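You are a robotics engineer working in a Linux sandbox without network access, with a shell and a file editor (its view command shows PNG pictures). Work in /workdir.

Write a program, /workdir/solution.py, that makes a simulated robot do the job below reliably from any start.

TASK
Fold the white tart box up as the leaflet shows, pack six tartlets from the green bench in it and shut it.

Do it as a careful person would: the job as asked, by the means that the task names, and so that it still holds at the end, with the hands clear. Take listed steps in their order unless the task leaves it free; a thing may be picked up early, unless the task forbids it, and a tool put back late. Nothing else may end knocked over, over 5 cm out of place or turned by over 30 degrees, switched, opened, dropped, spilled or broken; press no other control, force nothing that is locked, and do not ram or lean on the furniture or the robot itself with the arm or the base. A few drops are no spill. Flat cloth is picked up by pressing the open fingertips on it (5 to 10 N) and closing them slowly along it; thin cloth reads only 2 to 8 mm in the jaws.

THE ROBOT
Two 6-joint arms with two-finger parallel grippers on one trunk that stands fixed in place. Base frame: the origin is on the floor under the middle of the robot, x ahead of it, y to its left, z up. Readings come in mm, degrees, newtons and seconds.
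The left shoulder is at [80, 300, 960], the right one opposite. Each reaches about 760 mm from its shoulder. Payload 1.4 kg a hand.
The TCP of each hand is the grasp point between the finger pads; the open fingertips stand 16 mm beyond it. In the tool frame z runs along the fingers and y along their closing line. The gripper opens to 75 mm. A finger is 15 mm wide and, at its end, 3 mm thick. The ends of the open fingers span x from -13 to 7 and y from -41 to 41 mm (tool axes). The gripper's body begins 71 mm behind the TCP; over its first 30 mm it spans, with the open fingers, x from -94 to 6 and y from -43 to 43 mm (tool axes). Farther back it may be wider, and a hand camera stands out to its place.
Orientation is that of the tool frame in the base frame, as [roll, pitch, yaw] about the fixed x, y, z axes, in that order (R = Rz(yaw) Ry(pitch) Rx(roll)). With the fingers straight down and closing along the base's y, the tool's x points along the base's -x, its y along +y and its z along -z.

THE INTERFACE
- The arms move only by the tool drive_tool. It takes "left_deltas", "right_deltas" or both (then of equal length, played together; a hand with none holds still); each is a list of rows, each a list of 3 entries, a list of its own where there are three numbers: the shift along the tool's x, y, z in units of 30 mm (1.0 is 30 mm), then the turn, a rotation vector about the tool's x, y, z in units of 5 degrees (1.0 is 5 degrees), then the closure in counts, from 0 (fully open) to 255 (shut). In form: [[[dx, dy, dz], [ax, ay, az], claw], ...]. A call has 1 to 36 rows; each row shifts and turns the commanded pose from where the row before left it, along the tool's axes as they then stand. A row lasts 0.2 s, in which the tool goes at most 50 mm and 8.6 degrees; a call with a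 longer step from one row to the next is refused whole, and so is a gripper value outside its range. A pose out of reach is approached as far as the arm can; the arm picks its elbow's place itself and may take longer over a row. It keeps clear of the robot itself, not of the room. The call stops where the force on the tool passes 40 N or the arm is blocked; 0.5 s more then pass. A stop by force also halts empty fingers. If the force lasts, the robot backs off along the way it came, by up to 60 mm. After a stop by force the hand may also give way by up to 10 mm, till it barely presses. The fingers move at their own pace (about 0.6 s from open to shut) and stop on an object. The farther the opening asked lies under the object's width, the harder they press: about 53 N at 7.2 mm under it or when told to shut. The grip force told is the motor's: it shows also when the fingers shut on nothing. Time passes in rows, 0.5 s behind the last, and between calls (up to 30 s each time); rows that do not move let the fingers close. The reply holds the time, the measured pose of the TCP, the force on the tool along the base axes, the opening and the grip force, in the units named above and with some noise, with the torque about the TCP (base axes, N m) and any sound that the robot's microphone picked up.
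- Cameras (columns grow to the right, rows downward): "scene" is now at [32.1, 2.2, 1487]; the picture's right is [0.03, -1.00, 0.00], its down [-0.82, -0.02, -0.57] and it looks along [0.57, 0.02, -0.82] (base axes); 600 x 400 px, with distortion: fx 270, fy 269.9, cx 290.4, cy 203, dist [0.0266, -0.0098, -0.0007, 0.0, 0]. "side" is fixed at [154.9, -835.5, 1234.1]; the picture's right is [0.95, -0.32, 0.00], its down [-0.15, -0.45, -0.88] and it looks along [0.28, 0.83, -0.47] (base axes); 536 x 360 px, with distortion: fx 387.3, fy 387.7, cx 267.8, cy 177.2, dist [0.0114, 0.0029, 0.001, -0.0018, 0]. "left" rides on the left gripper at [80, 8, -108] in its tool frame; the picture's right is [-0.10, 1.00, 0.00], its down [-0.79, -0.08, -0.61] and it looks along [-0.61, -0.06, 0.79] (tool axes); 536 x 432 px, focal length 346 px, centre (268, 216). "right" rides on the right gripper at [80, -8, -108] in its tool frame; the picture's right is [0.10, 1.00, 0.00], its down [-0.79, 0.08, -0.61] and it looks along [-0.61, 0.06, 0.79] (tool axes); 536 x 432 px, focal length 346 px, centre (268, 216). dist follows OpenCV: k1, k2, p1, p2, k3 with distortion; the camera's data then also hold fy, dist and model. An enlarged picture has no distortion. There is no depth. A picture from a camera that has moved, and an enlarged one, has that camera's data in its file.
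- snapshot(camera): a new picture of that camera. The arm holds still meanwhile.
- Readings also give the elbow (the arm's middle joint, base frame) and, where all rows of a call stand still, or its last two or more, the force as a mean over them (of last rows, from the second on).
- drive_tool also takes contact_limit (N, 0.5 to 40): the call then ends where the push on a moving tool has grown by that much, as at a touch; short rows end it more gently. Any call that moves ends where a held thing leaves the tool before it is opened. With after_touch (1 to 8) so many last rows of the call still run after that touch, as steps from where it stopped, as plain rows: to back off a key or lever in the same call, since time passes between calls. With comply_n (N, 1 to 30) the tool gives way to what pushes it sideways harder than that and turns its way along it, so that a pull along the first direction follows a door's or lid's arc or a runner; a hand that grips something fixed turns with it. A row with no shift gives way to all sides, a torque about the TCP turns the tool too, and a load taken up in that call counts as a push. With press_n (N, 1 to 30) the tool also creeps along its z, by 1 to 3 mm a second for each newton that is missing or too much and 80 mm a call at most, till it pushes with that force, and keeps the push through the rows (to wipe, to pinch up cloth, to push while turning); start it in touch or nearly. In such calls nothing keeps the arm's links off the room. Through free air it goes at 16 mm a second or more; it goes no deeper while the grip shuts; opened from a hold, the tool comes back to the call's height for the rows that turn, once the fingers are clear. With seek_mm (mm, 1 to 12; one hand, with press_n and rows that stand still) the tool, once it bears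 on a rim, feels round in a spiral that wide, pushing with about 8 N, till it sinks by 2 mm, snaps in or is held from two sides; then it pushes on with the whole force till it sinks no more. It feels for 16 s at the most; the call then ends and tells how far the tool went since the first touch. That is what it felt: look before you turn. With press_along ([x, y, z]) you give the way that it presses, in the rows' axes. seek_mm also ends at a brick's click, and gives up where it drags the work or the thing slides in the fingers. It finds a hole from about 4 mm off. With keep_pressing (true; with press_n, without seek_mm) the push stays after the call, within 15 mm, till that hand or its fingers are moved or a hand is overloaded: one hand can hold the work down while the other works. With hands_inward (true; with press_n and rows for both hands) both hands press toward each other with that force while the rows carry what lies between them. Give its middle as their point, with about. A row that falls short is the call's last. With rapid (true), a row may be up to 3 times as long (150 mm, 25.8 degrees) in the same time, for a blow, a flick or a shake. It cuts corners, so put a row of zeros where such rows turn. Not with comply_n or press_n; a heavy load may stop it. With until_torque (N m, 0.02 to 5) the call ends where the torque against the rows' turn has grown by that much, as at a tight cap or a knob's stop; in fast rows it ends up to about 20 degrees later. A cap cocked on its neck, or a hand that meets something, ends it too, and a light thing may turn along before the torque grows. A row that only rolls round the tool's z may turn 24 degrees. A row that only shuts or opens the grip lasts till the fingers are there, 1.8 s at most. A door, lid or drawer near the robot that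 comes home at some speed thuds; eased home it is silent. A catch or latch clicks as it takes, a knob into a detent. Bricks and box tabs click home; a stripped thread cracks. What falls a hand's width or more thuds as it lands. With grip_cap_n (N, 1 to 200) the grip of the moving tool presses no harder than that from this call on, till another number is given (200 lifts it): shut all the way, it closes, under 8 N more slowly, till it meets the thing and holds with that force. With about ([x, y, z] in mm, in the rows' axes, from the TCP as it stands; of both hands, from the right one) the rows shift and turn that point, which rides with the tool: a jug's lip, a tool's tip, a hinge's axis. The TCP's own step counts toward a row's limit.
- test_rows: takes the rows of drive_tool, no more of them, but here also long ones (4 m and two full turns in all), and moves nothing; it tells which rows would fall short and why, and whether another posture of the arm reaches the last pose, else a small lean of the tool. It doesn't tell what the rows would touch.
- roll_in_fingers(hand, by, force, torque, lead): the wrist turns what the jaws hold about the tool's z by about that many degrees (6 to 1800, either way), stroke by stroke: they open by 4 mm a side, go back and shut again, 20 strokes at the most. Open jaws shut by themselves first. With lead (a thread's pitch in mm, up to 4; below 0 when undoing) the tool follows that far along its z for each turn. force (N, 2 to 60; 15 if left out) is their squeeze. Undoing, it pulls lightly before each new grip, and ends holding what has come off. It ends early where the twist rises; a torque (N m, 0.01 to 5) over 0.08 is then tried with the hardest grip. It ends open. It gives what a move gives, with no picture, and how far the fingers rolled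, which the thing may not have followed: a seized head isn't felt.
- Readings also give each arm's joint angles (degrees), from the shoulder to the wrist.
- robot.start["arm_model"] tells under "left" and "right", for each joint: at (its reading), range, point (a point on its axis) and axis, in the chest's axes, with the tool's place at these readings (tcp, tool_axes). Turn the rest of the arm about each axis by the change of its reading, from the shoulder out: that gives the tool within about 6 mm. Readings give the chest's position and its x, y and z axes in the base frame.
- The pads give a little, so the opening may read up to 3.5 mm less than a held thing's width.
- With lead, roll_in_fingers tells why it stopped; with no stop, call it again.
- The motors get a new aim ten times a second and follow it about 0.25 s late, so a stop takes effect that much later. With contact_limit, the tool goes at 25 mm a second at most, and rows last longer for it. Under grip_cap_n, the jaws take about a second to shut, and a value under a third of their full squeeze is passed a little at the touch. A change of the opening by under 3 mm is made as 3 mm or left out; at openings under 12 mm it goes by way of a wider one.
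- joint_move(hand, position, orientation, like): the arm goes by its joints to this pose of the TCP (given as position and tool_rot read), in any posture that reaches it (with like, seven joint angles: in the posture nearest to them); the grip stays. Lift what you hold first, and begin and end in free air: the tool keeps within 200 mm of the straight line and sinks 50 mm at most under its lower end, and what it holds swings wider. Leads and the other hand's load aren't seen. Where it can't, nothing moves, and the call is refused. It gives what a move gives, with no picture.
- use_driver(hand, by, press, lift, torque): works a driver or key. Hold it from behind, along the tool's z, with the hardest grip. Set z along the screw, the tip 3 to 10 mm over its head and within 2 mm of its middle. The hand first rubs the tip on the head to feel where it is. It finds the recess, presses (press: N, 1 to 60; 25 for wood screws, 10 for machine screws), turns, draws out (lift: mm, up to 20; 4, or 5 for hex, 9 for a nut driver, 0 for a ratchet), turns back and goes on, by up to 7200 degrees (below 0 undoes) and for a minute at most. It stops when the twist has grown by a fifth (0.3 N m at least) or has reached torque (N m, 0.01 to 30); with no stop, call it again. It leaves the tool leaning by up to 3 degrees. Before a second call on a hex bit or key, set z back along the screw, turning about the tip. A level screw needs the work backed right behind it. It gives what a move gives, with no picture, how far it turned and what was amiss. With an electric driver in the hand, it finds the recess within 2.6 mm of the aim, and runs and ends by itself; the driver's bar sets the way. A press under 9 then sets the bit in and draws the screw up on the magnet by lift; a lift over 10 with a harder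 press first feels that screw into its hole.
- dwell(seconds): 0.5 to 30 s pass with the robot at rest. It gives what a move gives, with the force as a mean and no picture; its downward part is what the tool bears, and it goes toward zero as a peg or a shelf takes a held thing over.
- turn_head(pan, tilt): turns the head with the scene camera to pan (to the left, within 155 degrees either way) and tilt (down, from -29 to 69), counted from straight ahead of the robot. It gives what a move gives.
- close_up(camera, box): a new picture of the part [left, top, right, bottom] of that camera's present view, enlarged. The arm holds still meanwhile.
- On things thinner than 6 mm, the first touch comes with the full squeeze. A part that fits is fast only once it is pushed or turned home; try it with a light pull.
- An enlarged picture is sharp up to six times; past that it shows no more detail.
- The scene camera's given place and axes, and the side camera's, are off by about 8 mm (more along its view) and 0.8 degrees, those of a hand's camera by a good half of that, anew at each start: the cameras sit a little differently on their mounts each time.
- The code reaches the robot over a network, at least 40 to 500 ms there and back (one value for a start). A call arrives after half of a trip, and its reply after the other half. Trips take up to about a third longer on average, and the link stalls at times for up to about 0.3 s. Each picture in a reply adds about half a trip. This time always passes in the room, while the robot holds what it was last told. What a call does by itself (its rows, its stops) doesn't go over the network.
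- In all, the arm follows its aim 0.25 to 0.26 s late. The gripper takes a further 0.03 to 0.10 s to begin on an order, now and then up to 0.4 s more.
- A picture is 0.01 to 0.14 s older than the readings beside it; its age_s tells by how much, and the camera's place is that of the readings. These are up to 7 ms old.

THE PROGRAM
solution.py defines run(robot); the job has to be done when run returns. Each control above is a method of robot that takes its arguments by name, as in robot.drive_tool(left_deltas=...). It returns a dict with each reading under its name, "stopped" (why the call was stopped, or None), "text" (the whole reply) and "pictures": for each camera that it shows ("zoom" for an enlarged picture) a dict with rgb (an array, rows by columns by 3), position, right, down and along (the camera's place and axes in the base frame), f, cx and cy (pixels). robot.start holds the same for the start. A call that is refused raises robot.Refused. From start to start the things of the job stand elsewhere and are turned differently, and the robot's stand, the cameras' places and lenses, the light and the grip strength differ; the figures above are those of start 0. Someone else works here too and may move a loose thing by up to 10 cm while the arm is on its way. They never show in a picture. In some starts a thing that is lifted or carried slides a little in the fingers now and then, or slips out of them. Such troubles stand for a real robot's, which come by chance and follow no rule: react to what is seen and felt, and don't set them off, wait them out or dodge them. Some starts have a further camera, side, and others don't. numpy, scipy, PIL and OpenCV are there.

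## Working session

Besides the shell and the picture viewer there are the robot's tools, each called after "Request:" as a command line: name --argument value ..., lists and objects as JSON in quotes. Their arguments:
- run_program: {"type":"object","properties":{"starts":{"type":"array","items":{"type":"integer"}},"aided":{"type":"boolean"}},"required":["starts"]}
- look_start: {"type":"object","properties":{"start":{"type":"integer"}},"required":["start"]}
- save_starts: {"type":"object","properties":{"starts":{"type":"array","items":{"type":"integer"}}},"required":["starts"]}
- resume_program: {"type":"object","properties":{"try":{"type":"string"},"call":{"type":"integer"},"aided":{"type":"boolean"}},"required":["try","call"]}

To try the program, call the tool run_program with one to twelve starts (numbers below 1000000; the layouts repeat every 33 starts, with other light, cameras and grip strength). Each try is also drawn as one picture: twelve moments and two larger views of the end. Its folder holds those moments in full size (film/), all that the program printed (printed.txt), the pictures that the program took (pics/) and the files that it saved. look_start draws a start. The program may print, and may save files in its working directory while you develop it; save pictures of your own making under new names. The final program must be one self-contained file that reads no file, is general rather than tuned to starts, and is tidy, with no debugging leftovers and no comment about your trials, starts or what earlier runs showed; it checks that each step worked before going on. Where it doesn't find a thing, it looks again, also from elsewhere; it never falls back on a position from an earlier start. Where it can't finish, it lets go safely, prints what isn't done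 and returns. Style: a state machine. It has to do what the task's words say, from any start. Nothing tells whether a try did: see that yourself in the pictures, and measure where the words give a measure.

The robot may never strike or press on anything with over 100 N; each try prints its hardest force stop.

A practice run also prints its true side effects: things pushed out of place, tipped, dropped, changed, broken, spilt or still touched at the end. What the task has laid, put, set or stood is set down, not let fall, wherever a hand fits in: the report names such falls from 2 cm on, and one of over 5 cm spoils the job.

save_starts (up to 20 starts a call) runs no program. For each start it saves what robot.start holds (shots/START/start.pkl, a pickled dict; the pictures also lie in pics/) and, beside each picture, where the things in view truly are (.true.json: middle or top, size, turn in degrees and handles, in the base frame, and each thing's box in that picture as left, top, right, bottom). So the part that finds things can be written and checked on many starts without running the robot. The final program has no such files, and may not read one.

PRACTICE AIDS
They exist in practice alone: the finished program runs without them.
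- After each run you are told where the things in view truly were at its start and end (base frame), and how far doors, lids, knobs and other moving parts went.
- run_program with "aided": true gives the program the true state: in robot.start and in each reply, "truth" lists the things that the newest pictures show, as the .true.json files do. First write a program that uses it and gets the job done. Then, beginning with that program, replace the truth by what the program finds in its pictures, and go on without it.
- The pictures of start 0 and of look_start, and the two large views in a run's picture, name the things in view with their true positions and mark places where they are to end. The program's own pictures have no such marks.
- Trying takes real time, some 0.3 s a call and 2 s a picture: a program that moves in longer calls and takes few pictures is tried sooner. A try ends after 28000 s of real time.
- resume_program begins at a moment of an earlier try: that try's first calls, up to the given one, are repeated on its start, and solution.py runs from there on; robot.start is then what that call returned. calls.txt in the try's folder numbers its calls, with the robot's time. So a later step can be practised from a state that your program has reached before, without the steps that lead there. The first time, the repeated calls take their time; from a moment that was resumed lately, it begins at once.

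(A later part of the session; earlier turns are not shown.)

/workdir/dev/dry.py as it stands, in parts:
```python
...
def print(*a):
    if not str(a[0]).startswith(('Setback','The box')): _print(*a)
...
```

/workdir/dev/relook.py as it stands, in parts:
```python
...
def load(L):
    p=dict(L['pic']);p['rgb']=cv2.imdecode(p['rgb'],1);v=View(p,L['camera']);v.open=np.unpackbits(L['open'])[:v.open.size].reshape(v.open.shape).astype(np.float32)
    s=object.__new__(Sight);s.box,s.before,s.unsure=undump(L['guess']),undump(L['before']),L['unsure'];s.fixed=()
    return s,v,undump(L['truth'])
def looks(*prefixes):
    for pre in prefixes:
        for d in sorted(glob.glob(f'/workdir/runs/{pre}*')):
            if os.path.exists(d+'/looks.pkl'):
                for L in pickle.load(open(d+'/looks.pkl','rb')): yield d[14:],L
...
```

```bash
cd /workdir && cat src/f_hands.py
```

```text
# ------------------------------------------------------------------ taking hold of the card


def along_panel(angle, depth, along=0., lean=0., flip=1):
    """In a crease's frame: the fingers lie along a panel that stands at this angle, their tips at depth from the crease."""
    return spin([0, -1, 0], angle) @ pose([depth, along, 0], turn(UP, lean) @ frame([-1, 0, 0], [0, flip, 0])) @ shift(z=-TIP)


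def astride(tilt, inner, width, along, lean, flip):
    """In a crease's frame: one fingertip stands on the card at x = inner, and the hand is tipped inward about it."""
    return shift(inner, along, CARD / 2) @ spin([0, -1, 0], tilt) @ shift(width / 2) @ along_panel(90, 0, 0, lean, flip)


def jaws_at_edge(crease, span, slope, skew, overlap, choice):
    """Pose and opening of jaws at this slope that reach over the edge of a panel which still lies askew between them."""
    gap = overlap * np.tan(np.radians(skew))
    across = shift(z=gap / 2 - span * sin(skew))
    return crease @ spin([0, -1, 0], slope) @ across @ along_panel(0, span * cos(skew) - overlap, *choice), gap


def leading_tip(inward, height, tilt, width, along, lean, flip):
    """In a crease's frame: the inner fingertip is at this place, and the fingers point inward by tilt."""
    return shift(-inward, along, height) @ spin([0, -1, 0], 90 - tilt) @ shift(z=-width / 2) @ along_panel(0, 0, 0, lean, flip)


class Hands(Sight):
    """Pressing on the box, pinching it and carrying it."""

    def standing(self, *spared):
        """Balls on the tartlets and on the card that stands off the bench, but for these panels."""
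        card = self.box.points(spared)
        card = card[card[:, 2] > BENCH + 12]
        return np.vstack([np.c_[card, np.zeros(len(card))], tartlet_balls(self.tartlets)])

    def approach(self, arm, far, near, width, confirm=True):
        """Brings a hand by way of far to near, just short of the box."""
        self.reach(arm, far, width)
        if confirm:
            self.confirm()
        self.move(arm, near)
        self.settle(arm)

    def withdraw(self, arm, step):
        """Shifts the hand by as much of this step as the arm allows."""
        for part in 1, .8, .6, .4, .2:
            T = shift(*np.multiply(step, part)) @ arm.aim
            if joint_room(arm.solve(T)) > 1 and arm.room(T, arm.width) > min(arm.room(arm.aim, arm.width), 1) - .4:
                return self.move(arm, T, push=(0, 0, 0), rest=0)

    def let_go(self, arm, width, step):
        self.move(arm, arm.aim, width=width, push=(0, 0, 0), rest=3, grip_cap_n=200, yielding=True)
        arm.way_down = None
        self.withdraw(arm, step)

    def check_pinch(self, arm, what, thinnest=1, thickest=8):
        self.show(arm, 'pinch')
        if not thinnest < arm.opening < thickest:
            raise Setback(f'the jaws did not close on the {what}')

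    def plan_press(self, arm, spots, rival):
        """A pose of the shut hand with its fingertips on one of these spots, as upright as may be."""
        things = self.standing()

        def place(choice):
            spot, tilt, swing, roll = choice
            way = heading(bearing(spot - arm_base(arm.hand)) + swing) * sin(tilt) - UP * cos(tilt)
            return fingertips(spot, heading(roll), way)

        def score(choice):
            T = place(choice)
            room = min(arm.leeway([T, shift(z=45) @ T], 0, rival, things), (apply(T, hand_hull(0))[:, 2].min() - BENCH - 18) / 2)
            return min(room, 10) - .12 * choice[1] if room > 3 else None

        return place(best([(spot, tilt, swing, roll) for spot in spots for tilt in (0, 15, 25, 35, 45)
                           for swing in (range(-90, 91, 30) if tilt else (0,)) for roll in range(0, 360, 30)], score, 'holding the box'))

    def press(self, arm, T, force, confirm=True):
        """Sets the shut fingertips down at T and pushes down."""
        self.approach(arm, shift(z=40) @ T, shift(z=9) @ T, 0, confirm)
        T = shift(z=-3) @ T
        self.move(arm, [T, (T, None, -force * UP)], step=5, rest=0)
        self.show(arm, 'press')

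    def release(self, arm):
        self.move(arm, arm.aim, push=(0, 0, 0), rest=0)
        self.withdraw(arm, 45 * UP)

    def plan_grip(self, arms, walls, places):
        """An arm, and a pose in which it pinches one of these walls and can hold the box at places: (place, rival's balls)."""
        things = self.standing(*(name for name in PANELS if name not in hanging_on('back wall')))

        def place(choice):
            _, wall, *grip = choice
            return self.box.crease(wall) @ shift(-3 * (wall == 'front wall')) @ along_panel(self.box.angles[wall], 30, *grip)

        def score(choice):
            arm, T = choice[0], place(choice)
            room = arm.leeway([T, shift(z=50) @ T], 24, self.other(arm), things)
            for P, rival in places:
                room = min(room, arm.room(P @ invert(self.box.place) @ T, 3, rival)) if room > 3 else room
            return min(room, 12) - .03 * abs(choice[3]) - .01 * abs(choice[2]) if room > 3 else None

        choice = best([(arm, wall, along, lean, flip) for arm in arms for wall in walls for along in (-35, -18, 0, 18, 35)
                       for lean in (-50, -40, -30, -20, 20, 30, 40, 50) for flip in (1, -1)], score, 'holding the box')
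        return choice[0], place(choice)

    def grip(self, arm, T):
        """Comes down on an upright wall and pinches it."""
        self.approach(arm, shift(z=50) @ T, shift(z=35) @ T, 24)
        self.move(arm, T, step=7)
        self.move(arm, T, width=0, rest=4)
        self.check_pinch(arm, 'wall', 1, 13)

    def carry(self, arm, target, lift=3):
        """Takes the box that the arm holds to target, just over the bench."""
        start, grip = self.box.place, invert(self.box.place) @ arm.aim
        self.expect(self.box.moved(target))
        self.move(arm, [shift(z=lift) @ blend(start, target, t) @ grip for t in np.linspace(0, 1, 10)] + [target @ grip], step=15, twist=4)
        arm.way_down = levelled(target) @ grip

    def will_do(self, place, plan):
        """Whether the box has room at place, and plan finds poses for the hands there."""
        box, self.box = self.box, self.box.moved(place)
        try:
            x, y, _ = self.box.points().T
            return x.min() > DECK[0] + 6 and (np.interp(y, PLAN_Y, self.left.fence) - x).min() > 5 and plan() is not None
        except Setback:
            return False
        finally:
            self.box = box

    def ready(self, plan, places, walls, tolerance=22, lift=3):
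        """Whether the box lies about at one of these places, so that plan works. If not, it is carried by one of these walls
        to a place that will do. Places where the step has gone wrong twice come last."""
        def awkward(place):
            return sum(alike(place, other, 9) for other in self.awkward) // 2

        here = self.box.place
        nearby = [here] * any(alike(here, place, tolerance) for place in places)
        for place in sorted(nearby + [place for place in places if not alike(here, place, 9)], key=awkward):
            if not self.will_do(place, plan):
                continue
            if place is here:
                return True
            try:
                arm, T = self.plan_grip((self.left, self.right), walls, [(blend(here, place, t), None) for t in (.5, 1)])
            except Setback:
                continue
            log('bring', place[:2, 3], bearing(place[:, 0]))
            self.grip(arm, T)
            self.carry(arm, place, lift)
            self.let_go(arm, 24, 50 * UP)
            return False
        raise Setback('there is no place for the box where the hands can work on it')
```

```bash
cd /workdir && cat src/g_fold.py
```

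```text
# ------------------------------------------------------------------ folding

SIDES = ('near side', 'far side')
WINGS = ('far wing', 'near wing')
LOCKED = {'front wall': 90, 'wall top': 83, 'inner wall': 97, 'near side': 89.5, 'far side': 89.5, 'near front ear': 90, 'far front ear': 90}
# Places for the box: farther from the robot than the bench asks for, y, and turn.
WORK_PLACES = [(0, -215, 180), (0, -215, 191), (0, -200, 172), (0, -235, 198), (0, -250, 174), (0, -175, 170), (-15, -250, 198), (15, -215, 191)]
PACKING_PLACES = [(0, -140, 176), (0, -140, 190), (0, -150, 165), (25, -140, 176), (-25, -140, 176), (0, -110, 182), (0, -175, 176)]
INNER_WALL = ('inner wall', (-25, 0, 25), 46, 5)
# The way of the leading fingertip that rolls the front wall over: inward of the crease, height, tilt, opening.
RAISE = [(-135, 40, 52, 0), (-124, 9, 52, 0), (-71, 9, 52, 0), (-65, 24, 52, 0), (-54, 42, 53, 10), (-39, 56, 54, 22), (-23, 64, 55, 30),
         (-6, 68, 55, 34), (12, 67, 52, 38)]
RAISE_AGAIN = [(-60, 85, 50, 56), (-45, 75, 50, 56), (-30, 68, 50, 56), (10, 69, 50, 56), (17, 69, 50, 56), (26, 70, 48, 54)]
ROLL = [(24, 62, 44, 46), (33, 50, 28, 47), (35, 40, 12, 46), (32, 30, 0, 42)]
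SQUEEZE = [(28, 31, 0, 32), (22, 31, 0, 25), (16, 30, 0, 18), (10, 30, 0, 10)]


class Folding(Hands):
    """The leaflet's steps. Card springs back, so each crease is taken well past where it is to stand, and held there."""

    def work_places(self):
        x = min(max(self.edge + 68, 365), np.interp(-215, PLAN_Y, self.left.fence) - 165)
        return [lying(x + more, y, yaw) for more, y, yaw in WORK_PLACES]

    def packing_places(self):
        return [lying(max(self.edge + 90, 400) + more, y, yaw) for more, y, yaw in PACKING_PLACES]

    def plan_prise(self, name, spots, span, inset):
        """Where the jaws stand astride a panel, how far they can tip, the panel's extent and their opening."""
        arm, crease, angle = self.right, self.box.crease(name), self.box.angles[name]
        extent = span * cos(angle) + CARD / 2 * sin(angle)
        width = min(extent + inset + 10, OPEN)
        level = -np.degrees(CARD / width) - .9
        other, things = self.other(arm), self.standing(*hanging_on(name))

        def most_tilt(choice):
            T = crease @ astride(level, -inset, width, *choice)
            room = arm.leeway([T, T @ shift(z=-55), shift(x=-14) @ T], width, other, things)
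            if room <= 3:
                return None
            tilt = next((k for k in range(5, 60, 5) if arm.room(crease @ astride(k, -inset, extent, *choice), extent, other, things) <= 3), 60)
            return tilt - 5, min(room, 10)

        def score(choice):
            found = most_tilt(choice)
            return found and sum(found) - .2 * abs(choice[1]) - .02 * abs(choice[0])

        choice = best([(a, lean, flip) for a in spots for lean in (0, -15, 15) for flip in (1, -1)], score, 'lifting the ' + name)
        return choice, level, most_tilt(choice)[0], extent, width

    def prise(self, name, spots, span, inset):
        """Lifts a panel that lies on the bench: the jaws take it from its crease to its edge, and the hand tips inward."""
        arm, crease, angle = self.right, self.box.crease(name), self.box.angles[name]
        choice, level, tilt, extent, width = self.plan_prise(name, spots, span, inset)
        forces = (21, 14) if angle < 15 else (13, 10)
        log('prise', name, angle, choice, tilt)
        T, height = crease @ astride(level, -inset, width, *choice), span * sin(angle)
        self.approach(arm, T @ shift(z=-height - 40), T @ shift(z=-height - 12), width)
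        self.expect(self.box.bent({name: max(angle + 12, 20)}), name)
        T = shift(z=-3) @ T
        self.move(arm, T @ shift(z=-8), rest=0)
        self.move(arm, [T, (T, None, -forces[0] * UP)], step=5)
        self.move(arm, T, width=0, rest=5, grip_cap_n=15)
        if angle < 10 and arm.opening > extent + inset:
            self.show(arm, 'stalled')
            self.move(arm, T, width=extent + inset - 4, push=-forces[0] / 3 * UP, rest=3, grip_cap_n=15, yielding=True)
            self.move(arm, [(T, None, -forces[0] * UP), (T, 0)], rest=3, grip_cap_n=15, yielding=True)
        held = arm.opening
        self.show(arm, 'held')
        if held > extent - 11:
            inner = -inset + (width - held) / 2
            self.move(arm, [(shift(z=-3) @ crease @ astride(k, inner, held, *choice), 0, -np.interp(k, [20, 45], forces) * UP)
                            for k in np.r_[np.arange(level + 4, tilt, 4), tilt]], rest=0, twist=9, grip_cap_n=15, yielding=True)
        self.show(arm, 'tilted')
        self.move(arm, [(shift(z=6) @ arm.aim, None, (0, 0, 0)), (shift(z=10) @ arm.aim, min(arm.opening + 16, OPEN))],
                  width=min(arm.opening + 4, OPEN), grip_cap_n=200, yielding=True)
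        self.move(arm, T @ shift(z=-55), twist=8, rest=0)

    def plan_pinch(self, name, place):
        """How to close the jaws on a side that stands a little open, and how far it can be folded with the box at place."""
        arm, crease, angle, span = self.right, self.box.crease(name), self.box.angles[name], WIDTHS[name]
        moved, other, plans = self.box.moved(place).crease(name), self.other(arm), []
        for ahead in 0, 12, 24, 34, 44, 52, 58:
            start = angle + ahead
            if angle < 15 or start > max(95, angle):
                continue
            lowest = max(5 * cos(ahead) / sin(angle), (4 + (span * sin(ahead) + 11) * cos(start)) / sin(start))
            for choice in [(a, lean, flip) for a in (0, -40, 40) for lean in (0, -15, 15, -30, 30) for flip in (1, -1)]:
                overlap = min(span * cos(ahead) - lowest - .12 * abs(choice[1]), 26)
                if overlap < 13:
                    continue
                closing = [jaws_at_edge(crease, span, start, skew, overlap, choice) for skew in np.linspace(ahead, 0, 8)]
                entry = closing[0][0]
                room = arm.leeway([entry, entry @ shift(z=-45), closing[-1]], closing[0][1] + 19, other)
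                if room <= 3:
                    continue
                top = next((a for a in range(80, 155, 5) if arm.room(moved @ along_panel(a, span - overlap, *choice), 3, other) <= 3), 155) - 5
                if top >= 120:
                    value = top + min(room, 10) + .5 * min(overlap, 20) - .2 * ahead - .15 * abs(choice[1]) - .03 * abs(choice[0])
                    plans.append((value, (start, top, closing, (span - overlap, *choice))))
        return max(plans, key=lambda plan: plan[0])[1] if plans else None

    def raise_side(self, name):
        """Prises a side up till the jaws can pinch it; pinched, it takes the box to its work place and is folded."""
        arm, place = self.right, self.work_places()[0]
        plan = self.plan_pinch(name, place)
        if plan is None:
            return self.prise(name, (0, -40, 40), WIDTHS[name], 6)
        start, top, closing, grip = plan
        log('fold', name, start, top, np.round(grip))
        here, there, upright = self.box.crease(name), self.box.moved(place).crease(name), max(start, 80)

        def arc(crease, first, last, count):
            return [crease @ along_panel(a, *grip) for a in np.linspace(first, last, count)]

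        poses, widths = zip(*closing)
        self.approach(arm, poses[0] @ shift(z=-45), poses[0] @ shift(z=-30), widths[0] + 19)
        self.expect(self.box.bent({name: sprung(upright)}), name)
        self.move(arm, poses[0], step=6)
        self.move(arm, [(poses[0], widths[0] + 8)] + list(zip(poses[:1] + poses, widths + (0,))), rest=3, yielding=True)
        self.check_pinch(arm, name)
        self.expect(self.box.moved(place).bent({name: sprung(top) + 3}), *hanging_on(name))
        self.move(arm, arc(here, start, upright, 6) + arc(there, upright, upright, 1), step=14, twist=5)
        self.move(arm, arc(there, upright, top, 10), twist=8)
        self.take(self.robot.dwell(seconds=12))
        self.show(arm, 'top')
        self.move(arm, arc(there, top, 83, 9), twist=8)
        self.let_go(arm, 30, -50 * arm.aim[:3, 2])

    def ear_pose(self, name, angle, side_angle, flip, lean):
        crease = self.box.bent({PANELS[name][0]: side_angle}).crease(name)
        upward = np.sign(crease[2, 1])
        return crease @ along_panel(angle, 41, upward * 29, (90 + lean) * upward, flip)

    def ear_entry(self, name, ahead, side, *grip):
        """The pose in which the open jaws come down on an ear as it stands."""
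        angle, halfway = self.box.angles[name], (self.box.angles[PANELS[name][0]] + side) / 2
        return pose(self.ear_pose(name, angle + ahead / 3, halfway, *grip)[:3, 3], self.ear_pose(name, angle + ahead, side, *grip)[:3, :3])

    def plan_ear(self, name, target, sides):
        """How to pinch an ear from above and turn it to target, and the poses that this takes."""
        arm, angle = self.right, self.box.angles[name]

        def poses(choice):
            ahead, *grip = choice
            return [self.ear_pose(name, a, *grip) for a in np.linspace(angle + ahead, target, 9)] + [
                self.ear_pose(name, 85, *grip) @ shift(z=-40), self.ear_entry(name, *choice) @ shift(z=-42)]

        def score(choice):
            room = arm.leeway(poses(choice), 20)
            return min(room, 10) - .1 * choice[0] - .2 * abs(choice[1] - 86) - .15 * abs(choice[3]) if room > 2.5 else None

        choice = best([(ahead, side, flip, lean) for ahead in (0, 12, 24) for side in sides for flip in (1, -1) for lean in (0, -12, 12)],
                      score, 'folding the ' + name)
        return choice, poses(choice)

    def fold_ear(self, name, choice, target, seconds):
        """Turns an ear about its upright crease, while the other hand holds the box."""
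        arm, angle, side = self.right, self.box.angles[name], PANELS[name][0]
        ahead, *grip = choice
        log(name, angle, choice)
        T, entry = self.ear_pose(name, angle + ahead, *grip), self.ear_entry(name, *choice)
        width = 26 + abs(self.box.angles[side] - grip[0]) * .6 + ahead * .7
        self.approach(arm, entry @ shift(z=-42), entry @ shift(z=-30), width, confirm=False)
        self.move(arm, entry, step=6)
        self.move(arm, (T, 0), step=3, rest=3, yielding=True)
        self.check_pinch(arm, name)
        rest = sprung(target) + seconds / 4
        self.expect(self.box.bent({name: rest}), name, side)
        self.move(arm, [self.ear_pose(name, a, *grip) for a in np.linspace(angle + ahead, target, 21)], twist=8)
        self.take(self.robot.dwell(seconds=seconds))
        self.show(arm, 'top')
        self.move(arm, [self.ear_pose(name, a, *grip) for a in np.linspace(target, rest, 10)], twist=8)
        self.let_go(arm, 26, -45 * arm.aim[:3, 2])

    def fold_front_ear(self, name):
        def plan():
            spots = [(x, -152, CARD) for x in ((35, 0, -30) if name == 'far front ear' else (-60, -30, 0))]
            choice, poses = self.plan_ear(name, 150, (78, 86))
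            return choice, self.plan_press(self.left, apply(self.box.place, spots), self.right.sweep(poses, 20))

        if self.ready(plan, self.work_places(), SIDES):
            choice, T = plan()
            self.press(self.left, T, 10)
            self.look()
            self.fold_ear(name, choice, 150, 5)
            self.release(self.left)

    def fold_back_ear(self, name):
        def plan():
            walls = [wall for wall in (*SIDES, 'front wall') if wall != PANELS[name][0]]
            choice, poses = self.plan_ear(name, 155, (90,))
            return choice, self.plan_grip([self.left], walls, [(self.box.place, self.right.sweep(poses, 10))])

        if self.ready(plan, self.work_places(), SIDES):
            choice, grip = plan()
            self.grip(*grip)
            self.look()
            self.fold_ear(name, choice, 155, 15)
            self.let_go(self.left, 24, 50 * UP)

    def start_inner_wall(self):
        if self.ready(lambda: (self.plan_prise(*INNER_WALL), self.plan_roll()), self.work_places(), SIDES):
            self.prise(*INNER_WALL)

    def plan_upright(self, name, rival):
        """How the jaws stand astride a side with one fingertip on the floor: their pose when open, then their pose and opening
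        when they have set the side upright, and how far back they are clear of it."""
        arm, crease, span = self.right, self.box.crease(name), WIDTHS[name]
        things = self.standing(*hanging_on(name))
        inset, tilt = min(50, OPEN - 10 - span * cos(self.box.angles[name])), 8
        width = CARD / 2 + inset * cos(tilt) + span * cos(95 - tilt)

        def place(choice, opening):
            return shift(z=-2) @ crease @ astride(tilt, -inset, opening, *choice)

        def score(choice):
            room = min(arm.room(place(choice, OPEN), OPEN, rival, things), arm.room(place(choice, OPEN) @ shift(z=-75), OPEN))
            return min(room, 12) - .05 * abs(choice[1]) - .1 * abs(choice[0]) if room > 3 else None

        choice = best([(a, lean, flip) for a in (0, -20, -40) for lean in (0, -15, 15, -28, 28, -40, 40) for flip in (1, -1)],
                      score, 'holding the ' + name)
        return place(choice, OPEN), (place(choice, width), width), span / cos(choice[1])

    def rolling(self, points, lean):
        return [(self.box.crease('front wall') @ leading_tip(*point, 47, lean, 1), point[3]) for point in points]

    def raising(self):
        return RAISE if self.box.angles['front wall'] < 30 else RAISE_AGAIN

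    def plan_roll(self):
        """The left hand's lean for the roll, and the right hand's hold on the far side."""
        def score(lean):
            room = self.left.leeway(self.rolling(self.raising() + ROLL + SQUEEZE, lean), None, None, tartlet_balls(self.tartlets))
            return min(room, 10) - .2 * abs(lean - 21) if room > 3.5 else None

        lean = best([15, 18, 21, 24, 27, 30], score, 'the front wall')
        self.plan_lock(self.left.sweep(self.rolling(SQUEEZE[-1:], lean), None), 4)
        return lean, self.plan_upright('far side', self.left.sweep(self.rolling(self.raising() + ROLL, lean), None))

    def roll_front(self):
        """The left hand shovels the front wall up, rolls the inner wall over the ears and squeezes the two together."""
        if not self.ready(self.plan_roll, self.work_places(), SIDES):
            return
        left, right, path = self.left, self.right, self.rolling
        lean, (T, upright, clear) = self.plan_roll()
        log('roll', lean)
        self.approach(right, T @ shift(z=-clear - 25), T @ shift(z=-clear - 10), OPEN)
        self.move(right, [T @ shift(z=-12), T, (T, None, -14 * UP)], step=8, rest=0)
        self.show(right, 'hold')
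        self.look()
        axes, way = self.box.crease('front wall')[:3, :3], self.raising()
        raising = [(*item, axes @ unit([-point[1], 0, -point[0]]) * 1.5) for item, point in zip(path(way, lean), way)]
        self.approach(left, raising[0][0], raising[0][0], raising[0][1], confirm=False)
        self.expect(self.box.bent({'front wall': 48, 'wall top': 25, 'inner wall': 62}), *hanging_on('front wall'))
        self.move(left, path(way[1:3], lean), step=9)
        self.move(left, raising[3:-1], step=9, twist=4, yielding=True)
        self.show(left, 'up')
        self.move(right, upright, step=2)
        self.move(left, raising[-1:], step=9, twist=4, yielding=True)
        for item, point in zip(path(ROLL, lean), ROLL):
            for _ in range(4):
                self.track(left, [item], 16, step=9, twist=4, yielding=True)
                if left.pose[2, 3] - left.aim[2, 3] < 6 or point[2] > 20:
                    break
            self.show(left, 'roll')
        self.move(left, left.aim, push=-4 * UP, yielding=True)
        self.move(right, right.aim, width=upright[1] + 7, yielding=True)
        for item in path(SQUEEZE, lean):
            self.move(left, [item], step=9, rest=2, yielding=True)
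        self.move(left, left.aim, width=0, push=(0, 0, 0), rest=4, yielding=True)
        self.check_pinch(left, 'rolled wall', 6, 11.5)
        self.let_go(right, OPEN, -70 * right.aim[:3, 2])
        self.mark('squeezed')
        self.lock_front()

    def plan_lock(self, rival, least):
        """Where the right fingertips press on the wall's top. Under load the command lies well beside the hand and needs room, too."""
        arm, crease = self.right, self.box.crease('front wall')

        def place(choice):
            along, roll, lean = choice
            return fingertips(apply(crease, [-3.5, along, 56]), crease[:3, :3] @ heading(roll), crease[:3, :3] @ [0, sin(lean), -cos(lean)])

        def score(choice):
            room, q = arm.leeway([place(choice), shift(z=40) @ place(choice)], 0, rival), arm.solve(place(choice))
            loaded = gap_between(arm.cover(q + arm.give(q) @ (-30 * UP), 0), rival) / 3 + 2
            return min(room, loaded, 8) - .02 * abs(choice[0]) - 3 * abs(sin(choice[1])) - .2 * choice[2] if room > least else None

        return place(best([(a, roll, lean) for a in (-55, -70, -85) for roll in range(0, 360, 30) for lean in (0, 8, 16)], score, 'the wall top'))

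    def lock_front(self):
        """The right hand presses on the rolled wall's top while the left one works the inner wall till both tabs click home."""
        left, right = self.left, self.right
        T = self.plan_lock(np.vstack([left.cover(q, 12) for q in (left.goal, left.joints)]), 0)
        slack, inward = self.box, -self.box.crease('front wall')[:3, 0]
        self.expect(self.box.bent(LOCKED))
        self.move(right, right.aim, width=0, rest=2)
        self.press(right, T, 20, confirm=False)
        if right.pose[2, 3] < T[2, 3] - 13:
            raise Setback('the fingertips missed the top of the front wall')
        for attempt in range(8):
            if self.clicks > 1:
                break
            if attempt == 1:
                self.move(left, shift(z=BENCH + 13 - apply(left.pose, [0, 0, TIP])[2]) @ left.aim, step=6, yielding=True)
            if attempt in (2, 4, 6):
                T = shift(*inward * {2: 2, 4: -5, 6: 3}[attempt]) @ T
                self.move(right, [(right.aim, None, (0, 0, 0)), shift(z=8) @ T], step=5)
                self.settle(right)
                self.move(right, [shift(z=-3) @ T, (shift(z=-3) @ T, None, -14 * UP)], step=5, rest=0)
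            self.move(left, left.aim, width=0, rest=5, grip_cap_n=200 if attempt % 2 else 5, yielding=True)
            self.move(right, right.aim, push=-28 * UP, rest=2)
            self.show(right, 'pressed')
            self.move(left, left.aim, width=12.5, rest=4, grip_cap_n=200, yielding=True)
            self.show(left, 'eased')
        self.before = slack
        self.release(right)
        self.let_go(left, 26 if self.clicks > 1 else 60, 55 * UP)

    def locked(self):
        return self.clicks > 1 and self.box.angles['front wall'] > 76

    def plan_back(self):
        """The right hand's poses that roll the tray, held by a side, from flat to upright over its back crease."""
        arm, box = self.right, self.box
        hinge = box.crease('back wall')

        def poses(choice, count):
            slide, wall, *grip = choice
            T = box.crease(wall) @ along_panel(90, 23, 0, *grip)
            return [hinge @ shift(-slide * min(a / 25, 1), 0, min(a / 4, 2)) @ spin([0, 1, 0], a) @ invert(hinge) @ T for a in np.linspace(0, 90, count)]

        def score(choice):
            room = arm.leeway(poses(choice, 7), 9, self.other(arm))
            return min(room, 12) - .1 * abs(choice[2]) - .02 * choice[0] if room > 3 else None

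        return poses(best([(slide, wall, lean, flip) for slide in (60, 120) for wall in SIDES for lean in (-30, -15, 15, 30) for flip in (1, -1)],
                          score, 'raising the back wall'), 19)

    def raise_back(self):
        """Rolls the tray over its back crease while the lid lies on the bench, and sets it down again."""
        if not self.ready(self.plan_back, self.work_places(), SIDES):
            return
        arm, poses = self.right, self.plan_back()
        self.grip(arm, poses[0])
        self.expect(self.box.bent({'back wall': 39}), 'back wall')
        arm.way_down = arm.aim
        self.move(arm, poses, step=14, twist=5)
        self.take(self.robot.dwell(seconds=20))
        self.show(arm, 'top')
        self.move(arm, poses[::-1], step=14, twist=5)
        self.let_go(arm, 24, 50 * UP)

    def plan_lid_fold(self, box, name, target, rival=None):
        """How the right hand pinches a wing from its upper end, or the flap from its edge: its pose by the panel's angle."""
        arm, start = self.right, box.angles[name]

        def place(choice, angle, part):
            _, tilt, along, lean, flip = choice
            crease = box.bent({'back wall': box.angles['back wall'] + tilt * part}).crease(name)
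            return crease @ along_panel(angle, 22 if name == 'flap' else 29, along, lean, flip)

        def poses(choice):
            path = [place(choice, np.interp(t, [0, 1], [start + choice[0], target]), t) for t in np.linspace(0, 1, 7)]
            return path + [path[0] @ shift(z=-50), place(choice, sprung(target), 0) @ shift(z=-45)]

        def score(choice):
            room = arm.leeway(poses(choice), 20, rival)
            return min(room, 10) - .15 * choice[0] - .06 * abs(choice[1]) - .02 * abs(choice[2]) if room > 3 else None

        if name == 'flap':
            grips = [(tilt, along, lean, flip) for tilt in (0, -15, -30) for along in (0, -40, 40) for lean in (0, -25, 25) for flip in (1, -1)]
        else:
            up = 1 if name == 'near wing' else -1
            grips = [(tilt, up * 38, up * lean, up) for tilt in (0, 15, 30) for lean in (72, 62, 82)]
        choice = best([(ahead, *grip) for ahead in (0, 15, 30) for grip in grips], score, 'folding the ' + name)
        return choice[0], lambda angle, part: place(choice, angle, part), poses(choice)

    def fold_on_lid(self, name, target, seconds):
        """Folds a wing or the flap, while the left hand holds the tray."""
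        arm, start = self.right, self.box.angles[name]
        ahead, place, _ = self.plan_lid_fold(self.box, name, target, self.other(arm))
        entry = pose(place(start + ahead / 3, 0)[:3, 3], place(start + ahead, 0)[:3, :3])
        self.approach(arm, entry @ shift(z=-50), entry @ shift(z=-32), 30 + .7 * ahead, confirm=False)
        self.move(arm, entry, step=6)
        self.move(arm, (place(start + ahead, 0), 0), step=3, rest=3, yielding=True)
        self.check_pinch(arm, name)
        rest = sprung(target) + seconds / 5
        self.expect(self.box.bent({name: rest}), name)
        self.move(arm, [place(np.interp(t, [0, 1], [start + ahead, target]), t) for t in np.linspace(0, 1, 20)], twist=8)
        self.take(self.robot.dwell(seconds=seconds))
        self.show(arm, 'top')
        self.move(arm, [place(np.interp(t, [0, 1], [rest, target]), t) for t in np.linspace(1, 0, 10)], twist=8)
        self.let_go(arm, 30, -45 * arm.aim[:3, 2])
        self.park(arm)

    def plan_wings(self, names):
        """Where the tray is held tipped for the wings, and the left hand's grip on it."""
        for more, y, yaw in (0, -160, 125), (-20, -160, 125), (0, -160, 115), (20, -160, 125), (-20, -190, 120):
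            tipped = lying(max(self.edge + 110, 432) + more, y, yaw) @ shift(y=-80) @ spin([1, 0, 0], 15) @ shift(y=80)
            with suppress(Setback):
                swept = np.vstack([self.right.sweep(self.plan_lid_fold(self.box.moved(tipped), name, 157)[2], 20) for name in names])
                return tipped, self.plan_grip([self.left], ['front wall'], [(tipped, swept), (self.packing_places()[0], None)])
        raise Setback('no pose of the hands will do for the wings')

    def fold_wings(self, names):
        """The left hand turns the tray and tips it forward, which brings the wings within the right hand's reach."""
        if not self.ready(partial(self.plan_wings, names), self.work_places() + self.packing_places(), SIDES):
            return
        tipped, grip = self.plan_wings(names)
        self.grip(*grip)
        self.carry(self.left, tipped)
        for name in names:
            self.look(lifted=True)
            self.fold_on_lid(name, 157, 30)
        self.look(lifted=True)
        self.carry(self.left, self.packing_places()[0])
        self.let_go(self.left, 24, 50 * UP)

    def fold_flap(self):
        def plan():
            swept = self.right.sweep(self.plan_lid_fold(self.box, 'flap', 124)[2], 20)
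            return self.plan_grip([self.left], ['front wall'], [(self.box.place, swept)])

        if self.ready(plan, self.packing_places(), (*SIDES, 'front wall')):
            self.grip(*plan())
            self.look()
            self.fold_on_lid('flap', 124, 1)
            self.let_go(self.left, 24, 50 * UP)
```

View /workdir/runs/105_start33/film/10_335s.png

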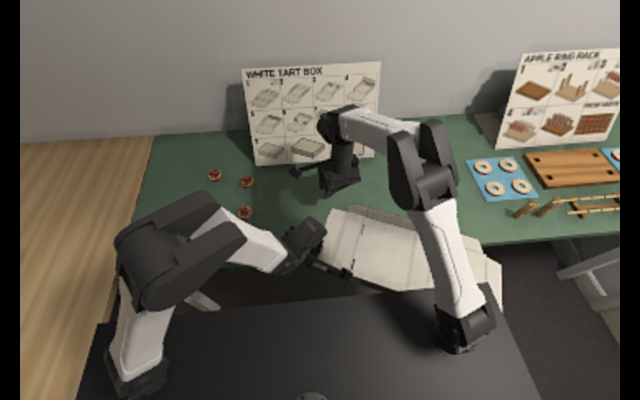

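```bash
cd /workdir && grep -H "~moved" runs/*/log.txt | grep -E "travel|close_up|snapshot|dwell|test_rows" | sed 's/runs\///; s/\/log.txt://; s/  */ /g' | cut -c1-130 | tail -70
```

```text
084_start0 ~moved [-80. 654.] drive_tool ['park:848', 'reach:842', 'travel:760']
084_start6 ~moved [-74. 658.] drive_tool ['park:848', 'reach:842', 'travel:760']
090_start1 ~moved [1. 3.] drive_tool ['park:903', 'reach:894', 'travel:784']
090_start2 ~moved [ 86. 167.] drive_tool ['park:903', 'reach:894', 'travel:784']
090_start3 ~moved [1. 4.] drive_tool ['park:903', 'reach:894', 'travel:784']
090_start5 ~moved [1. 2.] drive_tool ['park:903', 'reach:894', 'travel:784']
090_start8 ~moved [0. 2.] drive_tool ['park:903', 'reach:894', 'travel:784']
090_start9 ~moved [15. 3.] drive_tool ['park:903', 'reach:894', 'travel:784']
095_start0 ~moved [0. 3.] drive_tool ['park:918', 'reach:909', 'travel:799']
096_start11 ~moved [1. 4.] drive_tool ['park:948', 'reach:939', 'travel:801']
096_start13 ~moved [0. 4.] drive_tool ['park:948', 'reach:939', 'travel:801']
096_start3 ~moved [1. 5.] drive_tool ['park:948', 'reach:939', 'travel:801']
096_start4 ~moved [1. 4.] drive_tool ['park:948', 'reach:939', 'travel:801']
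096_start5 ~moved [0. 4.] drive_tool ['park:948', 'reach:939', 'travel:801']
097_start7 ~moved [0. 4.] drive_tool ['park:948', 'reach:939', 'travel:801']
097_start8 ~moved [0. 5.] drive_tool ['park:948', 'reach:939', 'travel:801']
099_start1 ~moved [1. 6.] drive_tool ['park:964', 'reach:955', 'travel:816']
099_start11 ~moved [41. 94.] drive_tool ['park:964', 'reach:955', 'travel:816']
099_start16 ~moved [1. 3.] test_rows ['reach:955', 'travel:815', 'passable:716']
099_start16 ~moved [1. 4.] test_rows ['reach:955', 'travel:815', 'passable:716']
099_start17 ~moved [1. 2.] test_rows ['reach:955', 'travel:815', 'passable:716']
099_start2 ~moved [0. 3.] drive_tool ['park:964', 'reach:955', 'travel:816']
099_start7 ~moved [-4. 9.] drive_tool ['park:964', 'reach:955', 'travel:816']
099_start8 ~moved [0. 4.] test_rows ['reach:955', 'travel:815', 'passable:716']
105_start10 ~moved [1. 2.] drive_tool ['park:967', 'reach:958', 'travel:815']
105_start12 ~moved [ 50. 108.] drive_tool ['park:967', 'reach:958', 'travel:815']
105_start33 ~moved [-87. -23.] drive_tool ['approach:1211', 'reach:958', 'travel:815']
105_start33 ~moved [50. -5.] test_rows ['reach:958', 'travel:814', 'passable:715']
105_start35 ~moved [-22. -11.] drive_tool ['park:967', 'reach:958', 'travel:815']
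105_start35 ~moved [0. 1.] test_rows ['reach:958', 'travel:814', 'passable:715']
105_start5 ~moved [0. 2.] drive_tool ['park:967', 'reach:958', 'travel:815']
```

```bash
cd /workdir && cat runs/105_start33/printed.txt | head -30; ls runs/105_start33/pics | tail -45 | head -20; cat src/i_shut.py
```

```text
Setback in folding the far front ear: the jaws did not close on the far front ear
Setback in folding the far front ear: the box cannot be made out
Setback in folding the far front ear: the box cannot be made out
Setback in folding the far front ear: the box cannot be made out
Setback in folding the far front ear: the box cannot be made out
Setback in folding the far front ear: the box cannot be made out
251_zoom.png
252_zoom.json
252_zoom.png
253_zoom.json
253_zoom.png
254_zoom.json
254_zoom.png
255_zoom.json
255_zoom.png
257_zoom.json
257_zoom.png
258_zoom.json
258_zoom.png
259_zoom.json
259_zoom.png
260_zoom.json
260_zoom.png
261_zoom.json
261_zoom.png
262_zoom.json
# ------------------------------------------------------------------ shutting

SHUT = {'back wall': 89, 'lid': 91, 'flap': 88}
TILTED = {'back wall': 90, 'lid': 60}
AJAR = {'back wall': 50, 'lid': 38, 'flap': 66}
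# Ways of a hand's inner fingertip: inward of a wall's crease, height, tilt, opening.
BACKING = [(-45, 70, 60, 0), (-20, 41, 60, 0), (-4, 39, 60, 0)]
TURN_UP = [(40, 72, 36, 29), (41, 68, 27, 29), (38, 64, 12, 36)]
PRESS_HOME = [(34, 62, 3, 44), (32, 58, 3, 44), (32, 51, 3, 44)]


def lid_slope(box):
    return 180 - box.angles['back wall'] - box.angles['lid']


def over_the_lid(last):
    """The way of the fingertip that comes up from behind the lid and turns it to this angle."""
    return [(-205, 130, 45, 56), (-150, 80, 45, 56), (-80, 90, 45, 56)] + [
        (45 * sin(a) - 4.4 * cos(a), 49.6 + 45 * cos(a) + 4.4 * sin(a), 45, 56) for a in last * np.array([0, .21, .43, .64, .83, 1, 1])]


def from_front(box, name, point):
    """How far inward of the front crease, and how high, a point is that is given along a panel from its crease."""
    x, _, z = apply(invert(box.crease('front wall')) @ box.crease(name) @ spin([0, -1, 0], box.angles[name]), point)
    return np.array([-x, z])


def on_flap(box, angle):
    """Where a fingertip holds the flap at this angle."""
    return from_front(box.bent({'flap': angle}), 'flap', [27, 0, -CARD / 2])


def trailing(tip, width):
    """The point of a hand's way at which its outer fingertip is at tip."""
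    return (*(tip + width * sin(45)), 45, width)


def lowering(box, tip):
    """The way on which the outer fingertip goes down with the lid, from tip to just over the front wall's top."""
    hinge = from_front(box, 'lid', [0, 0, 0])
    radius = np.linalg.norm(tip - hinge)
    return [trailing(np.array([hinge[0] - np.sqrt(radius ** 2 - (z - hinge[1]) ** 2), z]), 30) for z in np.linspace(tip[1], 53, 8)]


class Shutting(Packing):
    """The right hand pushes the lid over. The left one, astride the lid's end, steers the flap in behind the front wall."""

    def tips(self, wall, points, choice):
        return [(self.box.crease(wall) @ leading_tip(*point, *choice), point[3]) for point in points]

    def plan_tips(self, arm, wall, points, rival=None):
        """Where along a wall, with which lean and which way round a hand best goes through these points."""
        def score(choice):
            room = arm.leeway(self.tips(wall, points, choice), None, rival)
            return min(room, 10) - .1 * abs(choice[1]) - .05 * abs(choice[0]) if room > 3 else None

        return best([(along, lean, flip) for along in (0, -30, 30) for lean in (0, -12, 12, -24, 24, -36, 36) for flip in (1, -1)],
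                    score, 'shutting the lid')

    def plan_shut(self):
        """The right hand's way over the lid, the left one's way to back the front wall, and its choice for the flap."""
        way, tilted = over_the_lid(70 - max(self.box.angles['lid'], 0) / 5), self.box.bent(TILTED)
        pushing = self.tips('back wall', way, self.plan_tips(self.right, 'back wall', way))
        backing = self.tips('front wall', BACKING, self.plan_tips(self.left, 'front wall', BACKING, self.right.sweep(pushing, None)))
        points = [trailing(on_flap(tilted, angle), 37) for angle in (10, 45, 120)] + lowering(tilted, on_flap(tilted, 115))[::7] + TURN_UP + PRESS_HOME
        return pushing, backing, self.plan_tips(self.left, 'front wall', points, self.right.sweep(pushing[-1:], None))

    def push_lid_over(self, pushing, backing):
        """Leaves the lid about 30 degrees open under one right fingertip, with the other one behind the back wall."""
        left, right, onward = self.left, self.right, -self.box.crease('back wall')[:3, 0]
        self.approach(left, backing[0][0], backing[1][0], 0)
        self.move(left, backing[2], step=6)
        self.reach(right, *pushing[0])
        self.expect(self.box.bent(AJAR), 'back wall', 'lid')
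        self.move(right, pushing[1:3], step=15)
        self.move(right, pushing[3], step=15, push=2 * onward)
        self.move(left, left.aim, push=-2 * onward)
        self.track(right, pushing[4:], 7, step=8)
        self.move(right, right.aim, push=right.push - onward * (right.push @ onward - .5))
        self.move(left, backing[0], push=(0, 0, 0), rest=0)
        self.show(right, 'over')
        self.box, self.before = self.box.bent(TILTED), None

    def slope_lid(self):
        """Brings the lid to a slope at which the flap can swing in over the front wall."""
        for _ in range(4):
            self.expect(self.box, *LID)
            self.look()
            slope = lid_slope(self.box)
            if 20 < slope < 36:
                return
            self.move(self.right, shift(z=np.clip((30 - slope) / 1.5, -8, 8)) @ self.right.aim, step=3)
        raise Setback('the lid does not stand as it should')

    def tuck_flap(self, choice):
        """Folds the flap under, and lowers the lid till the flap is behind the front wall."""
        left, box = self.left, self.box
        tips = [on_flap(box, angle) for angle in np.linspace(min(box.angles['flap'], 70) - 16, 112, 9)]
        (first, width), *arc = self.tips('front wall', [trailing(tip, 37) for tip in tips], choice)
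        self.approach(left, first @ shift(z=-25), first, width, confirm=False)
        self.track(left, arc, 8, step=6, yielding=True)
        self.show(left, 'under')
        way = self.tips('front wall', lowering(box, tips[-1]), choice)
        self.move(left, way[:1], yielding=True)
        self.track(left, way[1:], 10, step=6, rest=0, yielding=True)
        for _ in range(4):
            if left.pose[2, 3] - left.aim[2, 3] > 2.5:
                self.track(left, way[-1:], 10, yielding=True)
        self.show(left, 'tuck')
        if left.pose[2, 3] - left.aim[2, 3] > 7:
            raise Setback('the flap did not go in behind the front wall')
        for item in self.tips('front wall', TURN_UP, choice):
            self.track(left, [item], 10, step=8, yielding=True)
            self.show(left, 'turned')

    def press_home(self, choice):
        """Presses the lid down till it is level with the walls, and lets its crease settle there."""
        left = self.left
        *way, (near, width), (home, _) = self.tips('front wall', PRESS_HOME, choice)
        self.track(left, way + [(near, width)], 6, step=8, yielding=True)
        self.show(left, 'near')
        for depth in range(2, 26, 2):
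            if left.pose[2, 3] < home[2, 3] + 1:
                break
            self.move(left, shift(z=-depth) @ near, yielding=True)
        self.show(left, 'pressed')
        self.take(self.robot.dwell(seconds=15))

    def press_lid(self):
        """Finishes a lid whose flap is in."""
        choice = self.plan_tips(self.left, 'front wall', PRESS_HOME)
        (T, width), = self.tips('front wall', PRESS_HOME[:1], choice)
        self.approach(self.left, shift(z=60) @ T, shift(z=25) @ T, width)
        self.expect(self.box.bent(SHUT), *LID)
        self.press_home(choice)
        self.release(self.left)

    def shut(self):
        if lid_slope(self.box) < 15:
            return self.press_lid()
        if not self.ready(self.plan_shut, self.packing_places(), SIDES, tolerance=70, lift=0):
            return
        pushing, backing, choice = self.plan_shut()
        log('shut', choice)
        self.push_lid_over(pushing, backing)
        try:
            self.slope_lid()
            self.mark('lid')
            self.tuck_flap(choice)
            self.press_home(choice)
            self.move(self.right, self.right.aim @ shift(z=-50), push=(0, 0, 0), yielding=True)
            self.release(self.left)
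        finally:
            self.box, self.before = self.box.bent(AJAR), None
            self.expect(self.box.bent(SHUT), *LID)

    def pack(self):
        """Packs where the box can also be shut."""
        def plan():
            return self.plan_packing(), self.plan_shut()

        if any(map(self.in_tray, self.tartlets)) and alike(self.box.place, self.packed_at, 30):
            self.pack_next()
        elif self.ready(plan, self.packing_places(), SIDES, lift=0):
            self.packed_at = self.box.place
            self.pack_next()
```

```bash
cd /workdir && grep -H "not where it was" runs/*/log.txt | sed 's/runs\///; s/\/log.txt://; s/  */ /g' | cut -c1-170 | tail -30; echo; grep -H "~moved" runs/09[6-9]*/log.txt runs/10*/log.txt | grep -v -E "carry|raise_side|raise_back|park" | sed 's/runs\///; s/\/log.txt://; s/  */ /g' | awk '{gsub(/[\[\]]/,""); if (($3*$3+$4*$4)>400) print}' | cut -c1-140 | tail -40
```

```text
090_start7SETBACK the tartlet is not where it was ['pack:1768', 'transfer:1720', 'sight_tartlet:1697'] box[ 421. -166.] y158 t0 
090_start7SETBACK the tartlet is not where it was ['pack:1768', 'transfer:1720', 'sight_tartlet:1697'] box[ 421. -166.] y158 t0 
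090_start7SETBACK the tartlet is not where it was ['pack:1768', 'transfer:1720', 'sight_tartlet:1697'] box[ 421. -166.] y158 t0 
090_start7SETBACK the tartlet is not where it was ['pack:1768', 'transfer:1720', 'sight_tartlet:1697'] box[ 421. -166.] y158 t0 
096_start5SETBACK the box is not where it was ['prise:1366', 'approach:1193', 'confirm:1154'] box[ 370. -216.] y180 t0 
096_start5SETBACK the box is not where it was ['prise:1366', 'approach:1193', 'confirm:1154'] box[ 370. -216.] y180 t0 

096_start9 ~moved -12. -40. drive_tool 'recover:2181', 'let_go:1207'
099_start0 ~moved -5. 20. drive_tool 'shut:2135', 'push_lid_over:2072'
105_start33 ~moved -87. -23. drive_tool 'approach:1211', 'reach:958', 'travel:815'
105_start33 ~moved -114. 12. drive_tool 'recover:2230', 'let_go:1227'
105_start33 ~moved 50. -5. test_rows 'reach:958', 'travel:814', 'passable:715'
```

```bash
cd /workdir && python3 - <<'E'
import pickle,cv2,numpy as np
L=pickle.load(open('runs/105_start33/looks.pkl','rb'))
for l in L:
    if l['n'] in (186,192,208):
        im=cv2.imdecode(l['pic']['rgb'],1)[...,::-1]; print(l['n'],im.shape); cv2.imwrite(f'/tmp/l{l["n"]}.png',im)
a=[cv2.imread(f'/tmp/l{n}.png') for n in (186,192)]
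h=max(x.shape[0] for x in a); a=[cv2.copyMakeBorder(x,0,h-x.shape[0],0,0,0) for x in a]
cv2.imwrite('/tmp/a.png',np.hstack(a))
E
```

```text
186 (396, 600, 3)
192 (396, 600, 3)
208 (396, 600, 3)
```

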